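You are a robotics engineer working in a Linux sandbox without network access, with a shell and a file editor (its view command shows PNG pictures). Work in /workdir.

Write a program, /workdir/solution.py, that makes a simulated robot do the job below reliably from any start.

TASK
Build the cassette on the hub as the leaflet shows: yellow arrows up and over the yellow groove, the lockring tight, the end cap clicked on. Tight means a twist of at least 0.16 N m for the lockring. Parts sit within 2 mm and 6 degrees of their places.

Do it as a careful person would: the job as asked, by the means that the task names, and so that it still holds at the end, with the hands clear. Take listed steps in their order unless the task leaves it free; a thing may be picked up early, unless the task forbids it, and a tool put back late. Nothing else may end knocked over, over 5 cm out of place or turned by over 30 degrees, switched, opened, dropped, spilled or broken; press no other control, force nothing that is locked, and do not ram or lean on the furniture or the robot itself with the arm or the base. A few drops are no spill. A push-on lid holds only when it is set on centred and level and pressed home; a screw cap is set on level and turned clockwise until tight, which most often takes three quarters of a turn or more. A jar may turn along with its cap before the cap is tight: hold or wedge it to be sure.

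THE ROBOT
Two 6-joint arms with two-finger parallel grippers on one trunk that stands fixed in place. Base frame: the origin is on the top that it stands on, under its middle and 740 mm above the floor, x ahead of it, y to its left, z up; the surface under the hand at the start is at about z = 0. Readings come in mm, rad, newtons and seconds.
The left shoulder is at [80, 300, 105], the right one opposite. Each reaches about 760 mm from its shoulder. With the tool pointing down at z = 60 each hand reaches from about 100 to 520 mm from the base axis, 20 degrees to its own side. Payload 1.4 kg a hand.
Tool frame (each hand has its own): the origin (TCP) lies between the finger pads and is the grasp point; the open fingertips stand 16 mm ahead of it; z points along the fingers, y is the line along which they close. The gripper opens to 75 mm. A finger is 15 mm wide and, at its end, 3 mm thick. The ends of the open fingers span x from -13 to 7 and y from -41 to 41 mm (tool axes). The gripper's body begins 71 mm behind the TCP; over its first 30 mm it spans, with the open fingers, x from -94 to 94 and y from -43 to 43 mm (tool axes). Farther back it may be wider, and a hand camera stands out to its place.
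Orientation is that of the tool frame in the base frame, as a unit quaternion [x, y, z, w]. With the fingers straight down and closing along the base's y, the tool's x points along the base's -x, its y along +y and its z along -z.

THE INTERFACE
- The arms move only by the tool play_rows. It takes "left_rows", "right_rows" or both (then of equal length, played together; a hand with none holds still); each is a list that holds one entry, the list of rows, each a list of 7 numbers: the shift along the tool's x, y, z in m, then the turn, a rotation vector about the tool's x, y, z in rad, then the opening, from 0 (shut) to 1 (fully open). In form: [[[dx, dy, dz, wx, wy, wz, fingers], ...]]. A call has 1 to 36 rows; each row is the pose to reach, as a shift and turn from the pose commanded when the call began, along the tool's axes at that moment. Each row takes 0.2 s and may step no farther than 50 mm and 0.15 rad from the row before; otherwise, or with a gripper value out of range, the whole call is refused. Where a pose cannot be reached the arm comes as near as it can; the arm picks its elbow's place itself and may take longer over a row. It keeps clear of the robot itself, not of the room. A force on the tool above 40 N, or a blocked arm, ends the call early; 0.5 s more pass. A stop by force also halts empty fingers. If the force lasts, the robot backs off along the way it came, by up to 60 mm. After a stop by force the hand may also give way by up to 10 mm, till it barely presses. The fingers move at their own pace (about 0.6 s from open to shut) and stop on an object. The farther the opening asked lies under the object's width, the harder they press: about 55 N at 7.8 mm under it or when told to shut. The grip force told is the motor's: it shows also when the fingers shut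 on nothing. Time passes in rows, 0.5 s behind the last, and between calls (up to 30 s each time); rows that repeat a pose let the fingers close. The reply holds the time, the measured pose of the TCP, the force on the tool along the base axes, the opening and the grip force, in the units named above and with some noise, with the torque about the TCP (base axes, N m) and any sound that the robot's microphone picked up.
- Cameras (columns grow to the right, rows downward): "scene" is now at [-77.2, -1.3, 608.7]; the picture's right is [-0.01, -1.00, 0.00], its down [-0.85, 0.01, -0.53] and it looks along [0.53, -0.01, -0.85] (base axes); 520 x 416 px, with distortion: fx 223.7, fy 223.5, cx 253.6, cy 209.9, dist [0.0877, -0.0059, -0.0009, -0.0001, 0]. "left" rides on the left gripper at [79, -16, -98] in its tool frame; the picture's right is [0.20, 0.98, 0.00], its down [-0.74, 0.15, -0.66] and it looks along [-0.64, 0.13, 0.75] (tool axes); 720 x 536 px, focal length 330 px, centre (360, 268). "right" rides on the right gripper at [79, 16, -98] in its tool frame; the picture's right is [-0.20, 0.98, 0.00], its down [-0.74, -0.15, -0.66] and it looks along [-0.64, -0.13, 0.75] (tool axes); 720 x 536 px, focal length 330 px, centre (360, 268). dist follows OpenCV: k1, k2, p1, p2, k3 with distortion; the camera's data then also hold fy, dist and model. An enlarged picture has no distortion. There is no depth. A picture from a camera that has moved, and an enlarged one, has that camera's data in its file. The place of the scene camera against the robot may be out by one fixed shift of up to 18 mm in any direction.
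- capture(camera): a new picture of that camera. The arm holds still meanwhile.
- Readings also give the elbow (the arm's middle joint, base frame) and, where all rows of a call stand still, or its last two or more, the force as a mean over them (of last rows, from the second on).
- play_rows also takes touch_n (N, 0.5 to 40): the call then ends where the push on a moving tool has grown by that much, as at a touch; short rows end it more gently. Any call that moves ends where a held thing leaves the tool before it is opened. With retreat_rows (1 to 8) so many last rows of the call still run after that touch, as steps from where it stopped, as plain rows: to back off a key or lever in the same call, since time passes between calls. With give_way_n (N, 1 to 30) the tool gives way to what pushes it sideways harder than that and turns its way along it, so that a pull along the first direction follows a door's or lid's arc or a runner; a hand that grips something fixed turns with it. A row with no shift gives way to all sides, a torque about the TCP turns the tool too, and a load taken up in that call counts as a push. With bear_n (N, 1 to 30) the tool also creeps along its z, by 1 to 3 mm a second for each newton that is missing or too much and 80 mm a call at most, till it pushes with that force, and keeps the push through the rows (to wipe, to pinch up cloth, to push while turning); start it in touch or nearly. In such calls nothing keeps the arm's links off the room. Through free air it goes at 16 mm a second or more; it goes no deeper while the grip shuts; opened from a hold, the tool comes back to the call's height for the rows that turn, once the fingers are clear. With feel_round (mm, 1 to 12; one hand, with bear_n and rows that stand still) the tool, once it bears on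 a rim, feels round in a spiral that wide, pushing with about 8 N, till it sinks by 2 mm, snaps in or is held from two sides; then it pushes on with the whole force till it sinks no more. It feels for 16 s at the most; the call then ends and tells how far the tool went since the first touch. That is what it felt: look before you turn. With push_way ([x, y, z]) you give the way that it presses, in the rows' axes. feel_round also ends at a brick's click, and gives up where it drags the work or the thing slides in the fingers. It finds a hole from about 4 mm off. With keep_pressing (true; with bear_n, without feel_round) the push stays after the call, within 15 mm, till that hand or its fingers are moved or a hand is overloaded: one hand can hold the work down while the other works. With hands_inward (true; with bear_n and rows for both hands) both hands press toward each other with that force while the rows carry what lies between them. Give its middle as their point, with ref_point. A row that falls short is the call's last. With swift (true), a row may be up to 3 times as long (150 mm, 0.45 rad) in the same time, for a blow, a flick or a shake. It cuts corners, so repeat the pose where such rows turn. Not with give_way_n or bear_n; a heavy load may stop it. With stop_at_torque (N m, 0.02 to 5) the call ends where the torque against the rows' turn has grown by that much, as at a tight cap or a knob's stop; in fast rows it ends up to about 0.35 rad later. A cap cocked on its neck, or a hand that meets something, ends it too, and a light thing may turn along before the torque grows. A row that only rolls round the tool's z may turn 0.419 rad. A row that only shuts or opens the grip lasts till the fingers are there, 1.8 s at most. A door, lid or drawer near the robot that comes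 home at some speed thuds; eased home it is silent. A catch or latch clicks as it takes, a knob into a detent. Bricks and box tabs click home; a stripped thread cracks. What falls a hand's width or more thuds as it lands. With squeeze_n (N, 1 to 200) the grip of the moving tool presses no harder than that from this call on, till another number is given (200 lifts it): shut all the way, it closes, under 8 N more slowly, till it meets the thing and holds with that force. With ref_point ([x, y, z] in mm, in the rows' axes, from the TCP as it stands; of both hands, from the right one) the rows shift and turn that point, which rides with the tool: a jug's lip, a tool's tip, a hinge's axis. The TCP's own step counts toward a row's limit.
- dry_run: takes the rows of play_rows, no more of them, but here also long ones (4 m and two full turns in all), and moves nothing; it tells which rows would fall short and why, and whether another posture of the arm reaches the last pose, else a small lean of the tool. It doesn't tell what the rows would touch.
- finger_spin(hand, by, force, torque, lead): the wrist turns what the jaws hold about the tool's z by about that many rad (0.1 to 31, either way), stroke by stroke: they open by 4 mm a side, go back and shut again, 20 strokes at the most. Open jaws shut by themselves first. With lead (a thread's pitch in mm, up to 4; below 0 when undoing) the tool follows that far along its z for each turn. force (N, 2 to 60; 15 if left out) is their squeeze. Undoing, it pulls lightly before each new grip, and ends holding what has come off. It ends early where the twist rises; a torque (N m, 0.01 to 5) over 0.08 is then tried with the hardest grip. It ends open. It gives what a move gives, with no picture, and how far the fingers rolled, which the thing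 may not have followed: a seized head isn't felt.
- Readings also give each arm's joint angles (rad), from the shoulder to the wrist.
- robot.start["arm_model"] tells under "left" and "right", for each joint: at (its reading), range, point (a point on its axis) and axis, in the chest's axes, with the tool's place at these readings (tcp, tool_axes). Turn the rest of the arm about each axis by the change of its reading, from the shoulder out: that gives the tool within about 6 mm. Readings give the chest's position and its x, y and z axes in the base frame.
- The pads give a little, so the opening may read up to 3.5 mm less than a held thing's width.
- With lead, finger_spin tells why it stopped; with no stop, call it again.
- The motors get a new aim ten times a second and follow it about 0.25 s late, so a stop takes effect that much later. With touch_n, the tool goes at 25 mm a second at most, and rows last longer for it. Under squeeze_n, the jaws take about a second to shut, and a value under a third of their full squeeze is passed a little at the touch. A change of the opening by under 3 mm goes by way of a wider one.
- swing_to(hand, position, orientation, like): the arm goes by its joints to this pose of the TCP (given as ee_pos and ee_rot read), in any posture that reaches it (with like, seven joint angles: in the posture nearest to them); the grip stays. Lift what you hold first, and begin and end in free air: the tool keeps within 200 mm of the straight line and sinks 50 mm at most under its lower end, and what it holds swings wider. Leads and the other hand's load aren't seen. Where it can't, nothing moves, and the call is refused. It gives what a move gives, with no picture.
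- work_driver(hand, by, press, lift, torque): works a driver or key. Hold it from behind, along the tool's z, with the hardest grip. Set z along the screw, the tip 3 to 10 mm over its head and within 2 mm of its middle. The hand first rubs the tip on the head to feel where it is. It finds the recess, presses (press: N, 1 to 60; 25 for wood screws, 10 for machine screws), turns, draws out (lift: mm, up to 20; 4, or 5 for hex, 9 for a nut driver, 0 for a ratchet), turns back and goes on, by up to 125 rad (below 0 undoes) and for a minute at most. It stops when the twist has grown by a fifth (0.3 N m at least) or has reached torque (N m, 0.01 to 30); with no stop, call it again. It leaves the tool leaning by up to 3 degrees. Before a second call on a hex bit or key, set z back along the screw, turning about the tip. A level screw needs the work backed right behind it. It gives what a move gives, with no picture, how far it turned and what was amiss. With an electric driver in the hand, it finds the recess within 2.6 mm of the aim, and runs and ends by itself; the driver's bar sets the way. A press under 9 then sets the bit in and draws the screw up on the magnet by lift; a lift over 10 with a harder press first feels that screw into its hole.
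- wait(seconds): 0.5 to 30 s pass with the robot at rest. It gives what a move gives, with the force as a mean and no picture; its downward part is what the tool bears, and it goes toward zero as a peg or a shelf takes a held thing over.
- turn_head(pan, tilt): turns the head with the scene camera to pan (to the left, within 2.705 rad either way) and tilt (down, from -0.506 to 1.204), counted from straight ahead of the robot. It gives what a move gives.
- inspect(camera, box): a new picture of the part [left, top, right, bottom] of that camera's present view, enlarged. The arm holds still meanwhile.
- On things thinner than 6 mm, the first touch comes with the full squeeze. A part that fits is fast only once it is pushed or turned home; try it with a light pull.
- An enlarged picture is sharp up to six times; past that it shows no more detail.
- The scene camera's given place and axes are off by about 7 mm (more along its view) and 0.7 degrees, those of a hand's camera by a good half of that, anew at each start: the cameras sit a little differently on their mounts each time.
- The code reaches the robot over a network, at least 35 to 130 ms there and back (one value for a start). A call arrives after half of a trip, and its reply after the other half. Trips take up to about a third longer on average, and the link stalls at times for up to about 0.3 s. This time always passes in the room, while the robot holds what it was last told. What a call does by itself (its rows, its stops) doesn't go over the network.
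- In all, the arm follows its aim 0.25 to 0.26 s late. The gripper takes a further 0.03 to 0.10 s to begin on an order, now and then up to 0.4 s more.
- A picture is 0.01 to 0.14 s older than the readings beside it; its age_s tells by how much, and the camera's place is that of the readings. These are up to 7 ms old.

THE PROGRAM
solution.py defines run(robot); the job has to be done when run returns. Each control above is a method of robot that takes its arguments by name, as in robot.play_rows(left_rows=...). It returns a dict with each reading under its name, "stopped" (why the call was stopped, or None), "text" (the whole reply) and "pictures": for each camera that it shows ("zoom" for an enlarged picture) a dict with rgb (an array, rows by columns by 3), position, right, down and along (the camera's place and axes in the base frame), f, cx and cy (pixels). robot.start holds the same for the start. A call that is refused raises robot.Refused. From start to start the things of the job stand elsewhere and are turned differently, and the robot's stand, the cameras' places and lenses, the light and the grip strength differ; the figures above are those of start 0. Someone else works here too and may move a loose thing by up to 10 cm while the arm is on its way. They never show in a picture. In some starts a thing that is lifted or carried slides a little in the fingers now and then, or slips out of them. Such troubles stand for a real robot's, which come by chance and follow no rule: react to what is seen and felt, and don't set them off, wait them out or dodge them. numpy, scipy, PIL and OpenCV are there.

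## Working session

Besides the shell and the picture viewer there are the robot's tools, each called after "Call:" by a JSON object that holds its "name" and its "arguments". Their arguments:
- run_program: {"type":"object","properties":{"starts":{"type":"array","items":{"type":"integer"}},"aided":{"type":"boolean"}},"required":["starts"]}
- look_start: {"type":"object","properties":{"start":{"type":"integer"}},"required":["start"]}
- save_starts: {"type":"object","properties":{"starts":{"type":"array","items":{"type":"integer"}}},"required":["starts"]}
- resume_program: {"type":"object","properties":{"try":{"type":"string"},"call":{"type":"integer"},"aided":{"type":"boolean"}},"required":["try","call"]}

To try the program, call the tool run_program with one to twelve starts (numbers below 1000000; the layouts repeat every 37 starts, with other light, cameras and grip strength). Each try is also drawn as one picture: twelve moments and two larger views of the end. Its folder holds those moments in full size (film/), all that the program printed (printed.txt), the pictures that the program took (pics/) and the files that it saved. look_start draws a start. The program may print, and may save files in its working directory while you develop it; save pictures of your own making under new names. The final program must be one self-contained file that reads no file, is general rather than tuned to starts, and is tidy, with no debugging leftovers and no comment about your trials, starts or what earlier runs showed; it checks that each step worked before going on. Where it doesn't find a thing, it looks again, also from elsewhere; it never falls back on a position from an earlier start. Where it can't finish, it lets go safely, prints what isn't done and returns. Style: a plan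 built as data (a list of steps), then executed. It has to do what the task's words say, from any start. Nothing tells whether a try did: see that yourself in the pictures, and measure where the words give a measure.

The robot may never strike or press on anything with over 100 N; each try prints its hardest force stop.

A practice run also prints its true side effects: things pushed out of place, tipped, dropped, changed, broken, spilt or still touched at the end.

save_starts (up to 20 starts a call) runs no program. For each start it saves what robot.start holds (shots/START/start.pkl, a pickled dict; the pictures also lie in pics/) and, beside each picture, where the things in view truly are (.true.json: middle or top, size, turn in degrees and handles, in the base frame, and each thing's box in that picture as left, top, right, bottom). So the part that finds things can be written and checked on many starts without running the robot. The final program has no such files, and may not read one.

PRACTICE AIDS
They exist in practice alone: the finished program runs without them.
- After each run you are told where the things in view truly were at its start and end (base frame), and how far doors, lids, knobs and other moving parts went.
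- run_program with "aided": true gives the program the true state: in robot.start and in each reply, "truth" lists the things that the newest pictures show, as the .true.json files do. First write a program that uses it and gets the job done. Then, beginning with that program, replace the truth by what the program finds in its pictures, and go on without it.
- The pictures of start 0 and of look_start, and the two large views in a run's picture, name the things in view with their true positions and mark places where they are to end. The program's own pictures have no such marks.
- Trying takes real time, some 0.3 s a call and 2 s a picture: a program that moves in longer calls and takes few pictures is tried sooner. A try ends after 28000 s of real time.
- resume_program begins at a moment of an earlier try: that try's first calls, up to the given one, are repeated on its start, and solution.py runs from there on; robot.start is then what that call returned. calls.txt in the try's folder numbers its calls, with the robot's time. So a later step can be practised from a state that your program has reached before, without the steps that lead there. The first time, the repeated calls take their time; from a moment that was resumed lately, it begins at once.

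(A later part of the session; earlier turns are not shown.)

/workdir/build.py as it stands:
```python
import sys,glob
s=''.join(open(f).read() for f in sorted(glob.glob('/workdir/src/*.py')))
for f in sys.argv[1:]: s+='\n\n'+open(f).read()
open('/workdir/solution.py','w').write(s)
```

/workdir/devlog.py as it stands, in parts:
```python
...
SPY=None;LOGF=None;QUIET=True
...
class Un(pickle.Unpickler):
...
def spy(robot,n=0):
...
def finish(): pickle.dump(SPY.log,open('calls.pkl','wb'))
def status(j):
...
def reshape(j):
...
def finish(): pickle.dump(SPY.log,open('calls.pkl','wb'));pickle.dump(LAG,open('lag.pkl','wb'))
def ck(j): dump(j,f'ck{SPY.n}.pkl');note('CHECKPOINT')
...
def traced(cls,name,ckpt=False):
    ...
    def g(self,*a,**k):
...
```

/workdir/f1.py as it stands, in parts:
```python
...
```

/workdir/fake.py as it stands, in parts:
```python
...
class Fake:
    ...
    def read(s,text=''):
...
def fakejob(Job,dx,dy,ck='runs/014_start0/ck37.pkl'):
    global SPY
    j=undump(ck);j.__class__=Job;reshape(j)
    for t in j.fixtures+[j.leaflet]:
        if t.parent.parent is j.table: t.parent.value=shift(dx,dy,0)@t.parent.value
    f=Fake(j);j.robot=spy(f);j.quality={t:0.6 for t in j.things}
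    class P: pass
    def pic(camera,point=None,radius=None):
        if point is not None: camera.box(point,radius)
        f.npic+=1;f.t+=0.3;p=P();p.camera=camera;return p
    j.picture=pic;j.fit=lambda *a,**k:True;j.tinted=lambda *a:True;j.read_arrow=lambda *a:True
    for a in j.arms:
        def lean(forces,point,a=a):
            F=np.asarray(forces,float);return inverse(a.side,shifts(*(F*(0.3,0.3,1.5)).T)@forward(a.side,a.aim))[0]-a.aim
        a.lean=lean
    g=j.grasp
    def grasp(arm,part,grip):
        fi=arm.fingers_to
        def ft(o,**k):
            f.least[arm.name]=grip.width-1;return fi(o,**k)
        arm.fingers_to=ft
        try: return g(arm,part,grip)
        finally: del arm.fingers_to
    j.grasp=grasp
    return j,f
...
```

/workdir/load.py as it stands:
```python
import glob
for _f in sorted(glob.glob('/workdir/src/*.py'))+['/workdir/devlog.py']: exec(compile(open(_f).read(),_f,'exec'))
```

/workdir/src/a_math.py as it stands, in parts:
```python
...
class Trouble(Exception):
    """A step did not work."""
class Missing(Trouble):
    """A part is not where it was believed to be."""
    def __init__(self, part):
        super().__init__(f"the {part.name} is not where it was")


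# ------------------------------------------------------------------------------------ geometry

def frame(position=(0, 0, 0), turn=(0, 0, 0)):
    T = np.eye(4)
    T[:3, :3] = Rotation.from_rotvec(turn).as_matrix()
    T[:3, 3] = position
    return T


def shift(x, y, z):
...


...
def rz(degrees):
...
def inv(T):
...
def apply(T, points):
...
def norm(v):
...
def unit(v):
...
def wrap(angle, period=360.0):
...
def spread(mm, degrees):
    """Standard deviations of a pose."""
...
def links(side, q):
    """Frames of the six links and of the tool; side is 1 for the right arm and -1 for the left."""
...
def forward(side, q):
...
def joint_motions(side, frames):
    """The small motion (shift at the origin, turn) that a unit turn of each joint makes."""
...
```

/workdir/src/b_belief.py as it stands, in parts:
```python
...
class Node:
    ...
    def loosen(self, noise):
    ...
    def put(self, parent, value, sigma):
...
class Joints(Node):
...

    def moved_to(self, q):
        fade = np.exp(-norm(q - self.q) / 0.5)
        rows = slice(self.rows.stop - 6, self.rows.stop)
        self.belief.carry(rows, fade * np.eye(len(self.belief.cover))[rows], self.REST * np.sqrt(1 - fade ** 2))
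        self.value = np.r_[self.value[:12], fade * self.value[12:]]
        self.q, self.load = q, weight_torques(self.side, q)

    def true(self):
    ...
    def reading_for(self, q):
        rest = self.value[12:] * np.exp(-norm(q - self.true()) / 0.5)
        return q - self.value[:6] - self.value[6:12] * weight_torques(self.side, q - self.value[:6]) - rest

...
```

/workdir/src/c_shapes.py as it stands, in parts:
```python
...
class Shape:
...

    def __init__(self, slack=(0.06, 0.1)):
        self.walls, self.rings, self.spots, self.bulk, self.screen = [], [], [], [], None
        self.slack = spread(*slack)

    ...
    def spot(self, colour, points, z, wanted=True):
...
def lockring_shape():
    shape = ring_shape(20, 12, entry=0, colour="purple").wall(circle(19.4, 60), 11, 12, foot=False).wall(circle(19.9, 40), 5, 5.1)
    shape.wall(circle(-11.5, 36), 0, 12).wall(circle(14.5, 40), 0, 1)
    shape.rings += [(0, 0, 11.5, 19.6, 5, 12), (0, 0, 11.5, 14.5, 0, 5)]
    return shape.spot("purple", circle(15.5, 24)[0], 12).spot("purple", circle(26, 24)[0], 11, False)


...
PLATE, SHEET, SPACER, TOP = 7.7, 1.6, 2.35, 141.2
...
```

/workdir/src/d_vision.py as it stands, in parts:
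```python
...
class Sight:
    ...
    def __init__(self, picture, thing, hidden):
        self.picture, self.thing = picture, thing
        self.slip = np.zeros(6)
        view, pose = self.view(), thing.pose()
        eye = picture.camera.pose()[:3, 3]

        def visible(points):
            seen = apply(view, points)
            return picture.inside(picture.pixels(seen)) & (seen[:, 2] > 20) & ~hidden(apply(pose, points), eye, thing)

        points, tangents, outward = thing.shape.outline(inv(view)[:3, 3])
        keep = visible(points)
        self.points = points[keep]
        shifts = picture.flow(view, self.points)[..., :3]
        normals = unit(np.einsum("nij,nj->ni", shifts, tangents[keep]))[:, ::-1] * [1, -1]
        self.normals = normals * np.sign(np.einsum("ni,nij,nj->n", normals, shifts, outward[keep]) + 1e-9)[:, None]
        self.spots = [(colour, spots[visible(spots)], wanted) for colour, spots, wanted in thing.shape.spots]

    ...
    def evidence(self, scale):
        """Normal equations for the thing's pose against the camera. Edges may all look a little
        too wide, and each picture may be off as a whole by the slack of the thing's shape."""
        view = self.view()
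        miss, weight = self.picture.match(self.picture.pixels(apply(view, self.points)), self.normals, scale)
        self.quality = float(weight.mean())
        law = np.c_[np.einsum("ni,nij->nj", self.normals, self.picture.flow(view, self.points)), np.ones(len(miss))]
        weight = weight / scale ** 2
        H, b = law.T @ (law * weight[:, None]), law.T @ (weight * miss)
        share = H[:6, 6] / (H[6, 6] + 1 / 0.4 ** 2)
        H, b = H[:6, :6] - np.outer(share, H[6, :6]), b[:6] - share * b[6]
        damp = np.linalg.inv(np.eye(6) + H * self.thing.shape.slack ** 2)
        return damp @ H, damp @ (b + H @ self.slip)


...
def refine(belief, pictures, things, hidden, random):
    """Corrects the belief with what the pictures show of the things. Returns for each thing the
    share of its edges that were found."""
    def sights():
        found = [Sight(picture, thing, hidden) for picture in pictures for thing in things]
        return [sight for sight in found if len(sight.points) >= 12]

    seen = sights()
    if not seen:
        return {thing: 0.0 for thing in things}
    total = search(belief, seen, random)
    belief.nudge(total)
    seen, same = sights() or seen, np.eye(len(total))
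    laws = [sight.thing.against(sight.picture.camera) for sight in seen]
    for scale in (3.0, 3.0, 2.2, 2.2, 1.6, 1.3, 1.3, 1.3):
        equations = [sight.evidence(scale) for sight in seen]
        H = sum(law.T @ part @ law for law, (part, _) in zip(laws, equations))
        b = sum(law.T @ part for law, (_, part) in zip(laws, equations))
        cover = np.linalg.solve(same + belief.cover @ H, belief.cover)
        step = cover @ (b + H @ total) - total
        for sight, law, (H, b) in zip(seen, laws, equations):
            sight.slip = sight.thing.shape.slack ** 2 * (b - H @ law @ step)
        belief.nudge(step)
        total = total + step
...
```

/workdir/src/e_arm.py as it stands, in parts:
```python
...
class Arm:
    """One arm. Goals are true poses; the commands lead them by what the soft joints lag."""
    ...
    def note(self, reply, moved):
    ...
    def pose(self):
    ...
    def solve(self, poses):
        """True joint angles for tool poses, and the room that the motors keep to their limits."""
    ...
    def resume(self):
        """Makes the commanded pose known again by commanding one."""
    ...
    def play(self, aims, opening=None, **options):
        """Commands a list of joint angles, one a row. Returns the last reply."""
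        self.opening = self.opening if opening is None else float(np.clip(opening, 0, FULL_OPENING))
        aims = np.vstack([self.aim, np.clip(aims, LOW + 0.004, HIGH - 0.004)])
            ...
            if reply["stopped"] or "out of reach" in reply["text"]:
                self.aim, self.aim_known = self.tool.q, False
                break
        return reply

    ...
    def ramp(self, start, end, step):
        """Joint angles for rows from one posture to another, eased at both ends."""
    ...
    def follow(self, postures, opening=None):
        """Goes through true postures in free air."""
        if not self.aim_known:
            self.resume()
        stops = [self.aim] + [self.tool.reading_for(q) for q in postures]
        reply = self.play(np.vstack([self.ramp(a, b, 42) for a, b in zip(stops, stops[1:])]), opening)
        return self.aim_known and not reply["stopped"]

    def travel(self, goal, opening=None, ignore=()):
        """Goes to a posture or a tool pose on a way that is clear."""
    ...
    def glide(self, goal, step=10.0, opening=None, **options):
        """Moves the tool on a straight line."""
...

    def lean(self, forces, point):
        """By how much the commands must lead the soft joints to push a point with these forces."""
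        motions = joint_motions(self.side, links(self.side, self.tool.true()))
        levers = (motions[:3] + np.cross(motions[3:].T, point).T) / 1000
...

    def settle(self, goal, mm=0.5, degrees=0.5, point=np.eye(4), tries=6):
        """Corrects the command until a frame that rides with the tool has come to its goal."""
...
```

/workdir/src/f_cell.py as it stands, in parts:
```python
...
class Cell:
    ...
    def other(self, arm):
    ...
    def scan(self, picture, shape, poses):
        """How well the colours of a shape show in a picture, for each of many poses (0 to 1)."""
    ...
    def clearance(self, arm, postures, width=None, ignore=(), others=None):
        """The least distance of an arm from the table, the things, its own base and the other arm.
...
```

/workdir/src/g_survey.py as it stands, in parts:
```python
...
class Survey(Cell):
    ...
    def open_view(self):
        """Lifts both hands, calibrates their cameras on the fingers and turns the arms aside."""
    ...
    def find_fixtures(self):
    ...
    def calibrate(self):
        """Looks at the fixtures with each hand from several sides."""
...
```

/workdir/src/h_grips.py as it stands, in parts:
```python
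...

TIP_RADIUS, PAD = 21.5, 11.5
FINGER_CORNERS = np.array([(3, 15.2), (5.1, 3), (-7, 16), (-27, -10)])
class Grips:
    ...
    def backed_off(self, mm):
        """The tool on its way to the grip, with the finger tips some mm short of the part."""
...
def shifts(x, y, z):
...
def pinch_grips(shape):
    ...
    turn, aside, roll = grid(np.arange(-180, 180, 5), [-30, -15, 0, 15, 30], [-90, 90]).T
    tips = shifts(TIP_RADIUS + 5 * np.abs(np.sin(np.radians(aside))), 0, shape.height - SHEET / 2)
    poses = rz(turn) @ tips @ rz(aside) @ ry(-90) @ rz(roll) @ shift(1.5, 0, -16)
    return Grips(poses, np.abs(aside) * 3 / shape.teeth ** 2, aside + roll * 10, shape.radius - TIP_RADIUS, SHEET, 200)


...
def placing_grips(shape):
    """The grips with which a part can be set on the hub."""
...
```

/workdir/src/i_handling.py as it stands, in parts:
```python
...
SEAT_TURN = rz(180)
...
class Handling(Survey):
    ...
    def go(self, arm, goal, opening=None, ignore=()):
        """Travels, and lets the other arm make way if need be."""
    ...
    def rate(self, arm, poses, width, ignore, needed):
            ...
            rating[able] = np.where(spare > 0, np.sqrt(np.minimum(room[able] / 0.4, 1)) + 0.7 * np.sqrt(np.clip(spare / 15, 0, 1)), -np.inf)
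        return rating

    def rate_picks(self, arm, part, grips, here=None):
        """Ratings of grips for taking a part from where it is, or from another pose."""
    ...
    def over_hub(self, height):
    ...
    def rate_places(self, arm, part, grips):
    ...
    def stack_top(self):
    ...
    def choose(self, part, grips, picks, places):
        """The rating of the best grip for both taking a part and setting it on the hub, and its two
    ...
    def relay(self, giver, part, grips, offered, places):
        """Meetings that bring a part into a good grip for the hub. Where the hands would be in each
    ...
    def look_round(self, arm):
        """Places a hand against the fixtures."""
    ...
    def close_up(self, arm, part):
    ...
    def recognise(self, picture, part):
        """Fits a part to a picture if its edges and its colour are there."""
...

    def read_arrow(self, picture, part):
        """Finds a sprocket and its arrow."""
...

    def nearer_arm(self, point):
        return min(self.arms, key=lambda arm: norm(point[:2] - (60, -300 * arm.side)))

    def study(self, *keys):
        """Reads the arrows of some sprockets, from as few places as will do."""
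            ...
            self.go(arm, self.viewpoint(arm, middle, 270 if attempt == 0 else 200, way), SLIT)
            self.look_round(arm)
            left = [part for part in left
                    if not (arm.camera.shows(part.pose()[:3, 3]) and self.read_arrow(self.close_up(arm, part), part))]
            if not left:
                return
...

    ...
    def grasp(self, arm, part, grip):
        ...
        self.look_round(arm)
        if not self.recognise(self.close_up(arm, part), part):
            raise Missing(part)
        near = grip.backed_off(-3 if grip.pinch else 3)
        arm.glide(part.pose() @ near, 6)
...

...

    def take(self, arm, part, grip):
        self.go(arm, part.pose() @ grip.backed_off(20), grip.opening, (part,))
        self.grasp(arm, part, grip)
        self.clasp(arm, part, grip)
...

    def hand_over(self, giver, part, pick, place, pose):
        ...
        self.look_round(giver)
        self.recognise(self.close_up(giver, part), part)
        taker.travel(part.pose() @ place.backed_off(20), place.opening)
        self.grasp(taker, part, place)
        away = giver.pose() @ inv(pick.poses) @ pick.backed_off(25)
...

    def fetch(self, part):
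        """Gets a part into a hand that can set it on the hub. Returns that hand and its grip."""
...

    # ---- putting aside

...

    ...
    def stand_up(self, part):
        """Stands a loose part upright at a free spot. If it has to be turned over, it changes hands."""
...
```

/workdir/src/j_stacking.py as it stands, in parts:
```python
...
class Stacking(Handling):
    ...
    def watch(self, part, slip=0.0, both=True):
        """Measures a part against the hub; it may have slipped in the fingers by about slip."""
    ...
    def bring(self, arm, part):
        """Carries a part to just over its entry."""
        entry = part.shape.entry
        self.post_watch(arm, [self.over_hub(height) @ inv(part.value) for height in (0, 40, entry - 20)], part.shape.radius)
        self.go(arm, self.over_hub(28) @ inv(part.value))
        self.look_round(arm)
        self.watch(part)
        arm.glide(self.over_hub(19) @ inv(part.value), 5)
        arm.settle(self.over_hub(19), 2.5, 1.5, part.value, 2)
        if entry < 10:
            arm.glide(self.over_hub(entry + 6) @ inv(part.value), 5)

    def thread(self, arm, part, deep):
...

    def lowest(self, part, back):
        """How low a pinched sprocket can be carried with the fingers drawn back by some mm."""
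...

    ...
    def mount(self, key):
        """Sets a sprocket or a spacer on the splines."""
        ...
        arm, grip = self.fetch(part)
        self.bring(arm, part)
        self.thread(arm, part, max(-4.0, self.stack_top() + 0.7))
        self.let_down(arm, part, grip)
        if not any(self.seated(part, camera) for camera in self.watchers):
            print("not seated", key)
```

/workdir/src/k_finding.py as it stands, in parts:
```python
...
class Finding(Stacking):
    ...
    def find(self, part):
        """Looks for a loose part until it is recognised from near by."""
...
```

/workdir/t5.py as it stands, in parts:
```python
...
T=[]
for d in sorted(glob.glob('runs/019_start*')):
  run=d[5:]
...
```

```bash
cd /workdir; sed -n '/===== s1/,/===== 23/p' runs/021_start0/dev.txt | sed -n '/>> bring/,$p' | cut -c1-330;  sed -n '/===== 23/,/===== s2/p' runs/021_start0/dev.txt | sed -n '/>> thread/,$p' | cut -c1-200
```

```text
97 >> bring right spacer 1 t 146.4
99    play l 37 lag [-0.24  0.16 -0.12  0.14 -0.27  0.01] F [-4.8 -0.3 -2. ] w 8.2 g 0.1  
100 fit ['leftx1.0'] OK hub q0.75 d1.9/0.3 freehub q0.55 d1.7/0.3 tray q0.67 d2.0/0.3 rack q0.75 d2.0/0.3 t0.3
101    play r 19 lag [-0.03  0.14 -0.09  0.16  0.31  0.31] F [3.6 2.5 4. ] w 41.5 g 20.7  [ 0.58 -0.78 28.53 -0.22 -0.01  0.  ]
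102 fit ['rightx1.0'] OK hub q0.84 d3.6/0.6 freehub q0.65 d2.2/0.6 tray q0.74 d3.6/0.6 rack q0.62 d4.8/0.6 t0.4
104 fit ['leftx3.0', 'rightx4.1'] OK spacer 1 q0.58 d1.7/0.3 freehub q0.52 d0.7/0.1 t0.2
104 WATCH spacer 1 [ 0.54  0.84 27.41  0.36 -0.07  0.  ] -> [-0.57  0.39 26.75  0.22  0.3   0.  ] dG [-0.88 -0.36 -0.53 -0.16  0.38  0.  ]
105    play r 2 lag [ 0.    0.08 -0.01  0.1   0.17  0.23] F [2.1 2.1 2.2] w 41.5 g 21.2  [-0.48  0.39 19.    0.1   0.05 -0.  ]
106    play r 3 lag [-0.12 -0.45  0.22 -0.11 -0.07  0.06] F [5.3 4.5 3.4] w 41.5 g 20.6  [-0.1  -0.43  3.09  0.46 -0.23 -0.  ]
106 >> thread right spacer 1  t 164.4
107 fit ['leftx3.4'] OK spacer 1 q0.60 d0.4/0.1 freehub q0.38 d0.3/0.0 t0.2
107 WATCH spacer 1 [-0.1  -0.43  3.09  0.46 -0.23 -0.  ] -> [-0.75 -0.73  3.02  0.47 -0.21 -0.  ] dG [-0.03 -0.01 -0.01  0.06 -0.07  0.  ]
108    play r 6 lag [-0.04  0.33  0.56  0.91 -0.23  0.06] F [2.2 1.6 2.4] w 41.5 g 21.1  [ 0.16  0.54 -3.36 -0.06 -0.06 -0.  ]
110 fit ['leftx3.5', 'rightx4.0'] OK spacer 1 q0.58 d0.3/0.1 freehub q0.50 d0.1/0.0 t0.3
110 WATCH spacer 1 [ 0.16  0.54 -3.36 -0.06 -0.06 -0.  ] -> [ 0.35  0.36 -3.38 -0.03 -0.01  0.  ] dG [-0.07  0.03 -0.02 -0.02  0.06 -0.  ]
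111    play r 24 lag [-0.15  0.38  0.53  2.01 -0.16 -0.22] F [-0.4 -1.  -0.3] w 41.5 g 20.8  [ 0.54  0.16 -7.5   0.22 -0.33 -0.  ]
111 >> let_down right spacer 1  t 172.8
112    play r 7 lag [-0.19  0.53  0.82  1.61  0.09 -0.19] F [4.2 5.6 5.2] w 41.5 g 21.0  [  1.15  -0.41 -30.04  -0.18  -0.14   0.  ]
113   text: right hand out of reach, approached as far as the arm can: row 1 (row 1: the arm can't take that pose from this posture; short by 0.0 mm and 0.052 rad)
113    play r 2 lag [-0.12  0.46  0.89  1.64 -0.08 -0.31] F [ 1.   0.6 -0.1] w 52.6 g 0.1  [  0.12  -0.09 -30.02  -0.14  -0.02  -0.  ]
114    play r 4 lag [ 0.16  2.36 -5.61  3.04  0.14  0.06] F [-2.2 -1.  -1. ] w 52.6 g 0.1  
114 >> seated spacer 1 left t 177.7
115 fit ['leftx4.0'] OK spacer 1 q0.47 d0.2/0.2 freehub q0.25 d0.0/0.0 t0.1
115 << seated True
115 CHECKPOINT
115 ===== 23
176 >> thread right 23-tooth sprocket  t 282.0
177 fit ['leftx2.1'] OK 23-tooth  q0.66 d1.6/0.8 freehub q0.56 d0.1/0.0 t0.2
177 WATCH 23-tooth sprocket [ 0.62  0.62  7.14  0.25  0.2  -0.05] -> [-0.28  1.96  7.18  0.92  0.6  -0.23] dG [-0.15 -0.08  0.02  0.22  0.33  0.06]
178    play r 1 lag [ 0.17 -0.3  -0.12 -0.06 -0.25  0.51] F [-1.9 -4.   3.2] w 1.1 g 55.0  [-0.8   1.25  4.23  0.7   0.45 -0.1 ]
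179    play r 1 lag [ 0.11 -0.52 -0.26 -0.13 -0.08 -0.16] F [0.2 3.1 0.2] w 1.1 g 54.8  [ 0.15 -0.17  1.8   0.   -0.14  0.2 ]
180 fit ['leftx2.1'] OK 23-tooth  q0.66 d0.1/0.4 freehub q0.55 d0.1/0.0 t0.2
180 WATCH 23-tooth sprocket [ 0.15 -0.17  1.8   0.   -0.14  0.2 ] -> [ 0.31 -0.3   1.82  0.35  0.1   0.31] dG [ 0.01 -0.02  0.01  0.19  0.22  0.07]
181    play r 6 lag [-0.1   0.39  0.23 -0.4  -0.14 -0.13] F [ 2.1  0.9 -0.5] w 1.1 g 55.1  [ 1.07 -0.44 -7.52  1.42 -0.71  0.14]
181 >> let_down right 23-tooth sprocket  t 286.7
182    play r 4 lag [-0.2   0.11  0.09 -0.79 -0.13  0.02] F [-0.2 -0.8  0.7] w 1.1 g 55.2  [  0.66  -0.02 -25.51   0.92  -0.19   0.11]
183    play r 2 lag [-0.18  1.04 -0.07 -0.63 -0.   -0.28] F [ 0.3 -0.1  0.9] w 4.2 g 0.3  [  0.91   0.35 -20.79  -0.28  -0.     0.24]
184    play r 10 lag [-0.   -0.62  0.25  0.81  0.22  0.2 ] F [-0.2  1.7 -3.1] w 4.0 g 0.0  
184 >> seated 23-tooth sprocket left t 291.8
185 fit ['leftx2.4'] OK 23-tooth  q0.63 d0.4/0.7 freehub q0.52 d0.2/0.0 t0.2
185 << seated True
185 CHECKPOINT
185 ===== s2
```

```bash
cd /workdir; python - <<'E'
import pickle,numpy as np
np.set_printoptions(precision=3,suppress=True,linewidth=200)
L=pickle.load(open('runs/021_start0/lag.pkl','rb'))
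for l in L:
    if 108<=l[0]<=114: print(l[0],'aim0',l[2],'aimN',l[4][-1],'q',l[5])
C=pickle.load(open('runs/021_start0/calls.pkl','rb'))
for c in C:
    if c[0] in(112,113,114): print(c[0],np.array(c[2]['right_rows'][0])[-1],c[3]['text'][:700].replace('\n',' | '),'\n')
import glob
for f in glob.glob('runs/02*/dev.txt'):
    for l in open(f):
        if 'text:' in l: print(f,l[:200],end='')
E
```

```text
108 aim0 [0.796 0.209 1.461 1.026 1.751 0.413] aimN [0.794 0.205 1.516 1.003 1.742 0.41 ] q [0.795 0.2   1.506 0.987 1.746 0.409]
111 aim0 [0.794 0.205 1.516 1.003 1.742 0.41 ] aimN [0.793 0.212 1.522 1.017 1.744 0.409] q [0.795 0.206 1.513 0.982 1.747 0.412]
112 aim0 [0.793 0.212 1.522 1.017 1.744 0.409] aimN [0.793 0.205 1.631 0.909 1.745 0.406] q [0.796 0.196 1.617 0.881 1.744 0.409]
113 aim0 [0.793 0.205 1.631 0.909 1.745 0.406] aimN [0.793 0.205 1.631 0.909 1.745 0.406] q [0.795 0.197 1.616 0.88  1.747 0.411]
114 aim0 [0.795 0.197 1.616 0.88  1.747 0.411] aimN [0.795 0.203 1.49  1.001 1.747 0.41 ] q [0.792 0.162 1.588 0.948 1.745 0.409]
112 [ 0.01  -0.     0.023 -0.001 -0.006 -0.002  0.   ] clock: 174.9 | left_ee_pos: [415.4, 53.1, 165.3] | left_ee_rot: [0.692, -0.657, 0.122, 0.274] | left_contact_force: [-1.2, -0.1, -1.2] | left_wrist_torque: [-0.01, 0.0, -0.01] | left_width: 8.2 | left_gripper_force: 0.1 | left_joint angles: [0.305, 0.522, 0.0, 1.215, 1.431, 0.963, 1.918] | left_elbow: [204.9, 255.3, 334.3] | right_ee_pos: [341.8, -28.2, 129.0] | right_ee_rot: [-0.168, 0.957, 0.056, 0.23] | right_contact_force: [4.2, 5.6, 5.2] | right_wrist_torque: [-0.14, 0.01, -0.11] | right_width: 41.5 | right_gripper_force: 21.0 | right_joint angles: [0.796, 0.195, 0.0, 1.616, 0.883, 1.744, 0.41] | right_elbow: [110.0, -249.2, 364.1] | right joints allow a turn about the tool's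 z of: [1.571, -2.618] | chest position: [-0.2, 

113 [ 0.     0.     0.     0.     0.    -0.     0.701] clock: 176.3 | left_ee_pos: [415.4, 53.1, 165.3] | left_ee_rot: [0.692, -0.657, 0.122, 0.274] | left_contact_force: [-1.5, -0.3, -0.8] | left_mean force: [-1.7, 0.35, -0.73] | left_wrist_torque: [0.04, -0.01, 0.02] | left_width: 8.2 | left_gripper_force: 0.1 | left_joint angles: [0.305, 0.522, 0.0, 1.215, 1.431, 0.963, 1.918] | left_elbow: [204.9, 255.3, 334.3] | right_ee_pos: [342.8, -28.5, 129.0] | right_ee_rot: [-0.166, 0.957, 0.055, 0.231] | right_contact_force: [1.0, 0.6, -0.1] | right_mean force: [0.81, 0.8, 0.45] | right_wrist_torque: [0.0, 0.01, -0.04] | right_width: 52.6 | right_gripper_force: 0.1 | right_joint angles: [0.794, 0.197, 0.0, 1.614, 0.881, 1.747, 0.412] | right_elbow: [110.0, -249.2, 364.1] | right hand out 

114 [-0.013  0.001 -0.027  0.001  0.    -0.001  0.701] clock: 177.7 | left_ee_pos: [415.4, 53.2, 165.3] | left_ee_rot: [0.692, -0.657, 0.122, 0.274] | left_contact_force: [-1.5, 1.0, -0.7] | left_wrist_torque: [0.01, -0.02, 0.0] | left_width: 8.2 | left_gripper_force: 0.1 | left_joint angles: [0.305, 0.522, 0.0, 1.215, 1.431, 0.963, 1.918] | left_elbow: [204.9, 255.3, 334.3] | right_ee_pos: [335.8, -36.8, 146.3] | right_ee_rot: [-0.166, 0.958, 0.054, 0.229] | right_contact_force: [-2.2, -1.0, -1.0] | right_wrist_torque: [0.01, -0.04, -0.04] | right_width: 52.6 | right_gripper_force: 0.1 | right_joint angles: [0.794, 0.161, 0.0, 1.588, 0.948, 1.745, 0.408] | right_elbow: [103.9, -255.9, 365.8] | right joints allow a turn about the tool's z of: [1.571, -2.618] | chest position: [-0. 

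runs/021_start0/dev.txt 113   text: right hand out of reach, approached as far as the arm can: row 1 (row 1: the arm can't take that pose from this posture; short by 0.0 mm and 0.052 rad)
```

```bash
cd /workdir; python - <<'E'
def sub(f,*pairs):
    s=open(f).read()
    for a,b in zip(pairs[::2],pairs[1::2]):
        assert s.count(a)==1,(f,a,s.count(a));s=s.replace(a,b)
    open(f,'w').write(s)
open('sub.py','w').write('''def sub(f,*pairs):
    s=open(f).read()
    for a,b in zip(pairs[::2],pairs[1::2]):
        assert s.count(a)==1,(f,a,s.count(a));s=s.replace(a,b)
    open(f,'w').write(s)
def swap(f,a,b,new):
    s=open(f).read();i=s.index(a);k=s.index(b,i) if b else len(s);open(f,'w').write(s[:i]+new+s[k:])
''')
exec(open('sub.py').read())
sub('src/b_belief.py',"fade = np.exp(-norm(q - self.q) / 0.5)","fade = self.fade(q - self.q)",
"rest = self.value[12:] * np.exp(-norm(q - self.true()) / 0.5)","rest = self.value[12:] * self.fade(q - self.true())",
"    def moved_to(self, q):","""    @staticmethod
    def fade(move):
        return np.exp(-norm(move * [2, 2, 2, 2, 2, 0.4]))

    def moved_to(self, q):""")
sub('src/d_vision.py',"""        eye = picture.camera.pose()[:3, 3]

        def visible""","""        eye = picture.camera.pose()[:3, 3]
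        edge_on = bool(thing.shape.teeth) * ramp(abs(unit(inv(view)[:3, 3])[2]), 0.28, 0.14)
        self.slack = thing.shape.slack + edge_on * spread((3, 3, 0), (0, 0, 6))

        def visible""","H * self.thing.shape.slack ** 2","H * self.slack ** 2","sight.thing.shape.slack ** 2","sight.slack ** 2",
"""too wide, and each picture may be off as a whole by the slack of the thing's shape.""","""too wide, and each picture may be off as a whole by its slack, most of all from a sprocket's edge.""")
sub('src/c_shapes.py',"""    def __init__(self, slack=(0.06, 0.1)):
""","""    teeth = 0

    def __init__(self, slack=(0.06, 0.1)):
""")
sub('src/e_arm.py',"""        self.opening = self.opening if opening is None""","""        if not self.aim_known:
            self.resume()
        self.opening = self.opening if opening is None""",
"""self.aim, self.aim_known = self.tool.q, False
                break""","""self.aim, self.aim_known = self.tool.q, "now the measured" in reply["text"]
                break""",
"""        if not self.aim_known:
            self.resume()
        stops = [self.aim]""","""        stops = [self.aim]""",
"""        return self.aim_known and not reply["stopped"]""","""        return self.aim_known and not reply["stopped"]""",
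'''    def lean(self, forces, point):
        """By how much the commands must lead the soft joints to push a point with these forces."""
        motions = joint_motions(self.side, links(self.side, self.tool.true()))''','''    def lean(self, forces, point, q=None):
        """By how much the commands must lead the soft joints to push a point with these forces."""
        motions = joint_motions(self.side, links(self.side, self.tool.true() if q is None else q))''')
sub('fake.py',"def lean(forces,point,a=a):","def lean(forces,point,q=None,a=a):")
sub('src/h_grips.py',"TIP_RADIUS, PAD = 21.5, 11.5","PAD = 11.5",
"""    tips = shifts(TIP_RADIUS + 5 * np.abs""","""    reach = np.clip(shape.radius - 14, 21.5, 25)
    tips = shifts(reach + 5 * np.abs""","shape.radius - TIP_RADIUS, SHEET","shape.radius - reach, SHEET")
swap('src/i_handling.py',"    def read_arrow(","    def nearer_arm",'''    def spot(self, arm, part):
        """Finds a part in a close picture, though it may have moved a little."""
        picture = self.close_up(arm, part)
        for doubt in (0.2, 1.5, 4):
            part.loosen(spread(doubt, np.multiply(1.5 * doubt, (1, 1, 0.5 * bool(part.shape.teeth)))))
            if self.recognise(picture, part):
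                return
        raise Missing(part)

    def read_arrow(self, picture, part):
        """Finds a sprocket and its arrow."""
        turns, middle = np.arange(-180.0, 180), part.shape.spots[0][1].mean(0)
        for _ in range(3):
            fitted = self.recognise(picture, part)
            poses = part.pose() @ rz(turns)
            hidden = self.hidden(apply(poses, middle[None])[:, 0], picture.camera.pose()[:3, 3], part)
            scores = self.scan(picture, part.shape, poses) * ~hidden
            near = wrap(turns - turns[scores.argmax()])
            if scores.max() < 0.4 or scores[np.abs(near) > 25].max() > 0.7 * scores.max():
                return False
            turn = wrap(turns[scores.argmax()] + np.average(near, weights=scores ** 4 * (np.abs(near) < 25)))
            if fitted and abs(turn) < 5:
                return True
            part.value = part.value @ rz(turn)
            part.loosen(spread(0.3, (0, 0, 3)))
        return False

''')
sub('src/i_handling.py',"""        self.look_round(arm)
        if not self.recognise(self.close_up(arm, part), part):
            raise Missing(part)
        near =""","""        self.look_round(arm)
        self.spot(arm, part)
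        near =""","""        if not self.recognise(self.close_up(arm, part), part):
            raise Missing(part)
        arm.settle(part.pose() @ near""","""        self.spot(arm, part)
        arm.settle(part.pose() @ near""",
"""    def take(self, arm, part, grip):
        self.go(arm, part.pose() @ grip.backed_off(20), grip.opening, (part,))
""",'''    def approach(self, arm, part, grip, travel):
        """Goes to a little way off a grip. A hand that is to pinch first rolls aside, to see the face."""
        goal = arm.solve(part.pose() @ grip.backed_off(20))[0]
        if grip.pinch:
            views = goal + np.outer([-0.7, -0.5, 0.5, 0.7], np.eye(6)[5])
            sight = np.abs((inv(part.pose()) @ forward(arm.side, views) @ arm.camera.value)[:, 2, 3])
            sight *= (arm.solve(forward(arm.side, views))[1] > 0.02) & (self.clearance(arm, views, grip.opening, (part,)) > 8)
            if sight.any():
                travel(arm, views[sight.argmax()], grip.opening, (part,))
                self.look_round(arm)
                self.spot(arm, part)
        travel(arm, part.pose() @ grip.backed_off(20), grip.opening, (part,))

    def take(self, arm, part, grip):
        self.approach(arm, part, grip, self.go)
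''',"""        self.recognise(self.close_up(giver, part), part)
        taker.travel(part.pose() @ place.backed_off(20), place.opening)
""","""        self.spot(giver, part)
        self.approach(taker, part, place, Arm.travel)
""")
E
grep -n "TIP_RADIUS" src/*.py; grep -rho "now the measured[^|]*" runs/0*/calls.txt | head -2; grep -rh "commanded pose" runs/*/printed.txt runs/*/*.txt | cut -c1-300 | head -3
```

```text
src/j_stacking.py:91:            overlap = below.shape.radius - TIP_RADIUS - back
 cmd [ 330. -210.   60.] err [ -3.5 132.1  85.1] rot [24.87 -3.12 10.3 ] f [1.6 0.  2.8] w 75.0 stopped in row 4 (right hand): the force on the tool passed its limit at 48 N (the readings are from after the stop); the commanded pose is now the measured one
 cmd [ 330. -210.   60.] err [ -3.5 132.1  85.1] rot [24.87 -3.12 10.3 ] f [1.6 0.  2.8] w 75.0 stopped in row 4 (right hand): the force on the tool passed its limit at 48 N (the readings are from after the stop); the commanded pose is now the measured one
```

```bash
cd /workdir; python - <<'E'
exec(open('sub.py').read())
swap('src/i_handling.py',"    def fetch(","    # ---- putting aside",'''    def pass_on(self, giver, part, grips, meetings):
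        for pick, place, pose in meetings:
            self.hand_over(giver, part, grips[pick], grips[place], pose)
            giver = self.other(giver)
        return giver, grips[place]

    def fetch(self, part):
        """Gets a part into a hand that can set it on the hub. Returns that hand and its grip."""
        grips = placing_grips(part.shape)
        picks = {arm: self.rate_picks(arm, part, grips) for arm in self.arms}
        places = {arm: self.rate_places(arm, part, grips) for arm in self.arms}
        choices = {arm: self.choose(part, grips, picks[arm], places[arm]) for arm in self.arms}
        arm = max(self.arms, key=lambda arm: choices[arm][0] + 0.1 * arm.side)
        rating, pick, place = choices[arm]
        if rating < 0.95 and grips.pinch:
            good = max(rating.max() for rating in picks.values()) - 0.5
            relays = {giver: self.relay(giver, part, grips, np.where(picks[giver] > good, picks[giver], -np.inf), places)
                      for giver in self.arms}
            giver = min(self.arms, key=lambda arm: len(relays[arm]) or np.inf)
            if relays[giver] and rating < 1.1 - 0.15 * len(relays[giver]):
                self.take(giver, part, grips[relays[giver][0][0]])
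                return self.pass_on(giver, part, grips, relays[giver])
        if np.isinf(rating):
            raise Awkward(part)
        self.take(arm, part, grips[pick])
        part.value = part.value @ grips.poses[pick] @ inv(grips.poses[place])
        return arm, grips[place]

    def regrip(self, arm, part):
        """Mends the grip on a pinched sprocket by passing it from hand to hand."""
        grips = placing_grips(part.shape)
        misfit = norm(grips.poses[:, :3, 3] - inv(part.value)[:3, 3]) + 60 * norm(grips.poses[:, :3] - inv(part.value)[:3])[:, :3].sum(1)
        places = {arm: self.rate_places(arm, part, grips) for arm in self.arms}
        meetings = self.relay(arm, part, grips, np.where(misfit == misfit.min(), 1.5, -np.inf), places)
        if not meetings:
            raise Trouble(f"the grip on the {part.name} cannot be mended")
        return self.pass_on(arm, part, grips, meetings)

''')
sub('src/i_handling.py',"misfit = norm(grips.poses[:, :3, 3] - inv(part.value)[:3, 3]) + 60 * norm(grips.poses[:, :3] - inv(part.value)[:3])[:, :3].sum(1)",
"misfit = norm(((grips.poses - inv(part.value)) * [40, 40, 40, 1]).reshape(-1, 16))",
"""        return rating

    def stack(self):""","""        if part.shape.threaded:
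            able = np.isfinite(rating).reshape(36, -1)
            sweep = np.cumprod([np.roll(able, k, 0) for k in range(1, 13)], 0).sum(0).ravel()
            rating = np.where(sweep > 2, 0.5 * rating + 0.08 * sweep, -np.inf)
        return rating

    def stack(self):""")
sub('src/c_shapes.py',"    teeth = 0\n","    teeth, threaded = 0, False\n","""    shape.rings += [(0, 0, 11.5, 19.6, 5, 12), (0, 0, 11.5, 14.5, 0, 5)]
""","""    shape.rings += [(0, 0, 11.5, 19.6, 5, 12), (0, 0, 11.5, 14.5, 0, 5)]
    shape.threaded = True
""")
sub('src/a_math.py','''        super().__init__(f"the {part.name} is not where it was")
''','''        super().__init__(f"the {part.name} is not where it was")
        self.part = part


class Awkward(Trouble):
    """A part lies so that no hand can take it straight to the hub."""

    def __init__(self, part):
        super().__init__(f"the {part.name} lies awkwardly")
        self.part = part
''')
sub('src/j_stacking.py',"below.shape.radius - TIP_RADIUS - back","below.shape.radius - self.tip_radius(part) - back",
"    def lowest(self, part, back):",'''    def tip_radius(self, part):
        """How near the finger tips are to the axis of a pinched sprocket."""
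        return norm(apply(inv(part.value), [(x, 0, 16) for x in (-7, -2, 3)])[:, :2]).min()

    def lowest(self, part, back):''',
"""        self.bring(arm, part)
""","""        self.bring(arm, part)
        while grip.pinch and not 18.7 < self.tip_radius(part) < part.shape.radius - 6:
            arm, grip = self.regrip(arm, part)
            self.bring(arm, part)
""",
"""        self.watch(part)
        arm.glide(self.over_hub(19) @ inv(part.value), 5)
        arm.settle(self.over_hub(19), 2.5, 1.5, part.value, 2)
        if entry < 10:
            arm.glide(self.over_hub(entry + 6) @ inv(part.value), 5)
""","""        self.watch(part)
""","Carries a part to just over its entry.","Carries a part to a little above the hub.",
"""        entry = part.shape.entry
        for attempt""","""        entry = part.shape.entry
        arm.glide(self.over_hub(19) @ inv(part.value), 5)
        arm.settle(self.over_hub(19), 2.5, 1.5, part.value, 2)
        if entry < 10:
            arm.glide(self.over_hub(entry + 6) @ inv(part.value), 5)
        for attempt""")
E
grep -n "def bring" -A9 src/j_stacking.py
cat > x6.py <<'E'
class Job(Finding): pass
ORDER='25 s1 23 s2 21 s3 19 s4 17 s5 15 s6 14 s7 13 12 11'.split()
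def clock(): return [c[3]['clock'] for c in SPY.log if 'clock' in c[3]][-1]
traced(Handling,'stand_up');traced(Handling,'set_down');traced(Handling,'regrip')
def run(robot):
    j=Job(spy(robot));t=time.time();k=''
    try:
        j.open_view();j.find_fixtures();j.calibrate();status(j)
        for k in('lockring','end cap'):
            ck(j);note('=====',k);p=j.parts[k]
            try:
                j.find(p)
                if norm(p.pose()[:2,3]-j.hub.pose()[:2,3])<130: j.stand_up(p)
            except Trouble as e:
                print(k,'TROUBLE',e);note('TROUBLE',e)
                if any(a.held for a in j.arms): raise
        ck(j);note('===== study');j.study('14','13','12','11');j.study('25','23','21','19','17','15')
        for k in ORDER:
            ck(j);note('=====',k);j.mount(k)
        ck(j);k='done'
    except Trouble as e: print(k,'TROUBLE',e);note('TROUBLE',e)
    finally: finish();print(k,'real',round(time.time()-t),'clock',clock())
E
sed -i 's/j.tinted=lambda \*a:True;/j.tinted=lambda *a:True;/' fake.py
(timeout 570 python f1.py 4 5 0 > /tmp/a.txt 2>&1 &  timeout 570 python f1.py 6 3 1 > /tmp/b.txt 2>&1; wait); cat /tmp/a.txt /tmp/b.txt | grep -v slow | tail -20 | cut -c1-250
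```

```text
45:    def bring(self, arm, part):
46-        """Carries a part to a little above the hub."""
47-        entry = part.shape.entry
48-        self.post_watch(arm, [self.over_hub(height) @ inv(part.value) for height in (0, 40, entry - 20)], part.shape.radius)
49-        self.go(arm, self.over_hub(28) @ inv(part.value))
50-        self.look_round(arm)
51-        self.watch(part)
52-
53-    def thread(self, arm, part, deep):
54-        """Works a part down past the height deep: lines it up, sets it on and stirs it under a light push."""
-50 -350 11 sim 738 calls 294 pics 225 real 22
-100 -350 11 sim 673 calls 280 pics 211 real 26
0 0 11 sim 626 calls 252 pics 188 real 25
-150 -350 11 sim 731 calls 283 pics 212 real 46
0 -350 11 sim 732 calls 294 pics 226 real 23
0 -250 11 sim 702 calls 291 pics 226 real 23
```

```bash
cd /workdir; cat > f2.py <<'E'
exec(open('fake.py').read())
class Job(Finding): pass
import glob,traceback
ORDER='25 s1 23 s2 21 s3 19 s4 17 s5 15 s6 14 s7 13 12 11'.split()
for d in sorted(glob.glob('runs/019_start*'))[int(sys.argv[1])::2]:
    c=max(glob.glob(d+'/ck*.pkl'),key=lambda f:int(f.split('ck')[-1][:-4]))
    j,f=fakejob(Job,0,0,c);t=time.time();print(d[9:],end=': ')
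    try:
        for k in('lockring','end cap'):
            p=j.parts[k];r=p.pose()[:3,3]-j.stand.pose()[:3,3];print(k[:4],r.round(),p.pose()[2,2].round(2),end=' ')
            if norm(r[:2])<130: n=f.calls;j.stand_up(p);print('moved',f.calls-n,p.pose()[:2,3].round(),end=' ')
        for k in ORDER: j.parts[k].put(j.hub,shift(0,0,j.stack_top())@SEAT_TURN,spread(0,0))
        for k in('lockring','end cap'):
            p=j.parts[k]
            try: a,g=j.fetch(p)
            except Awkward: n=f.calls;j.stand_up(p);print('awkward',f.calls-n,end=' ');a,g=j.fetch(p)
            j.bring(a,p);print('|',a.name,g.styles,j.rate_places(a,p,placing_grips(p.shape)).max().round(2),j.watchers[0].name,end=' ');a.held=None;p.put(j.hub,shift(0,0,-4),spread(0,0))
    except Trouble as e: print('TROUBLE',e,end='')
    print(round(time.time()-t),flush=True)
E
(timeout 570 python f2.py 0 > /tmp/a.txt 2>&1 &  timeout 570 python f2.py 1 > /tmp/b.txt 2>&1; wait); cat /tmp/a.txt /tmp/b.txt | tail -30 | cut -c1-250
```

```text
start10: lock [118. -34.   1.] 1.0 moved 10 [170. -80.] end  [ 85. 247.   6.] -0.01 | right 27.063 1.67 left TROUBLE no hand reaches the end cap3
start13: lock [-180.  -55.    1.] 1.0 end  [-342.   31.    1.] 1.0 | right 27.063 1.68 left TROUBLE no hand reaches the end cap2
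start16: lock [  73. -181.   13.] 0.9 end  [  -1. -409.   -0.] 1.0 | right 27.063 1.68 left | right 27.085 1.7 left 2
start21: lock [-51.  61.   5.] 0.95 moved 10 [170. -70.] end  [-349.   21.    0.] 1.0 | right 27.063 1.65 left TROUBLE no hand reaches the end cap3
start30: lock [ 133. -222.    7.] 1.0 end  [-66. -14.   9.] 0.01 moved 19 [170. -80.] | right 27.063 1.62 left | right 27.085 1.62 left 5
start7: lock [ 83. 162.  -1.] 0.99 end  [-62.  -7.  -1.] 1.0 moved 10 [ 150. -110.] | right 27.063 1.59 left | right 27.085 1.65 left 10
start12: lock [125.  97.  -1.] 1.0 end  [148. 212.  14.] -1.0 | right 34.063 1.19 left awkward 20 | right 27.085 1.35 left 4
start14: lock [56. 18.  1.] 1.0 moved 10 [180. -50.] end  [-89.  56.  16.] -1.0 moved 18 [ 150. -130.] | right 27.063 1.68 left | right 27.085 1.7 left 17
start20: lock [ 139. -254.    4.] 0.88 end  [118.  80.  15.] -1.0 | right 34.063 1.69 left awkward 17 | right 27.085 1.7 left 4
start28: lock [ 84. 143.   2.] 0.99 end  [-158.   51.   12.] -1.0 | right 27.063 1.64 left awkward 18 | right 27.085 1.7 left 6
start31: lock [-142. -401.    3.] 1.0 end  [ 103. -226.    7.] 1.0 | right 27.063 1.69 left | right 27.085 1.7 left 2
start9: lock [-151.   40.    0.] 1.0 end  [65. 29. -0.] 1.0 moved 10 [170. -70.] | right 27.063 1.68 left | right 27.085 1.7 left 4
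```

```bash
cd /workdir; python build.py devlog.py x6.py; python -c "import solution; print('ok')"
```

```text
ok
```

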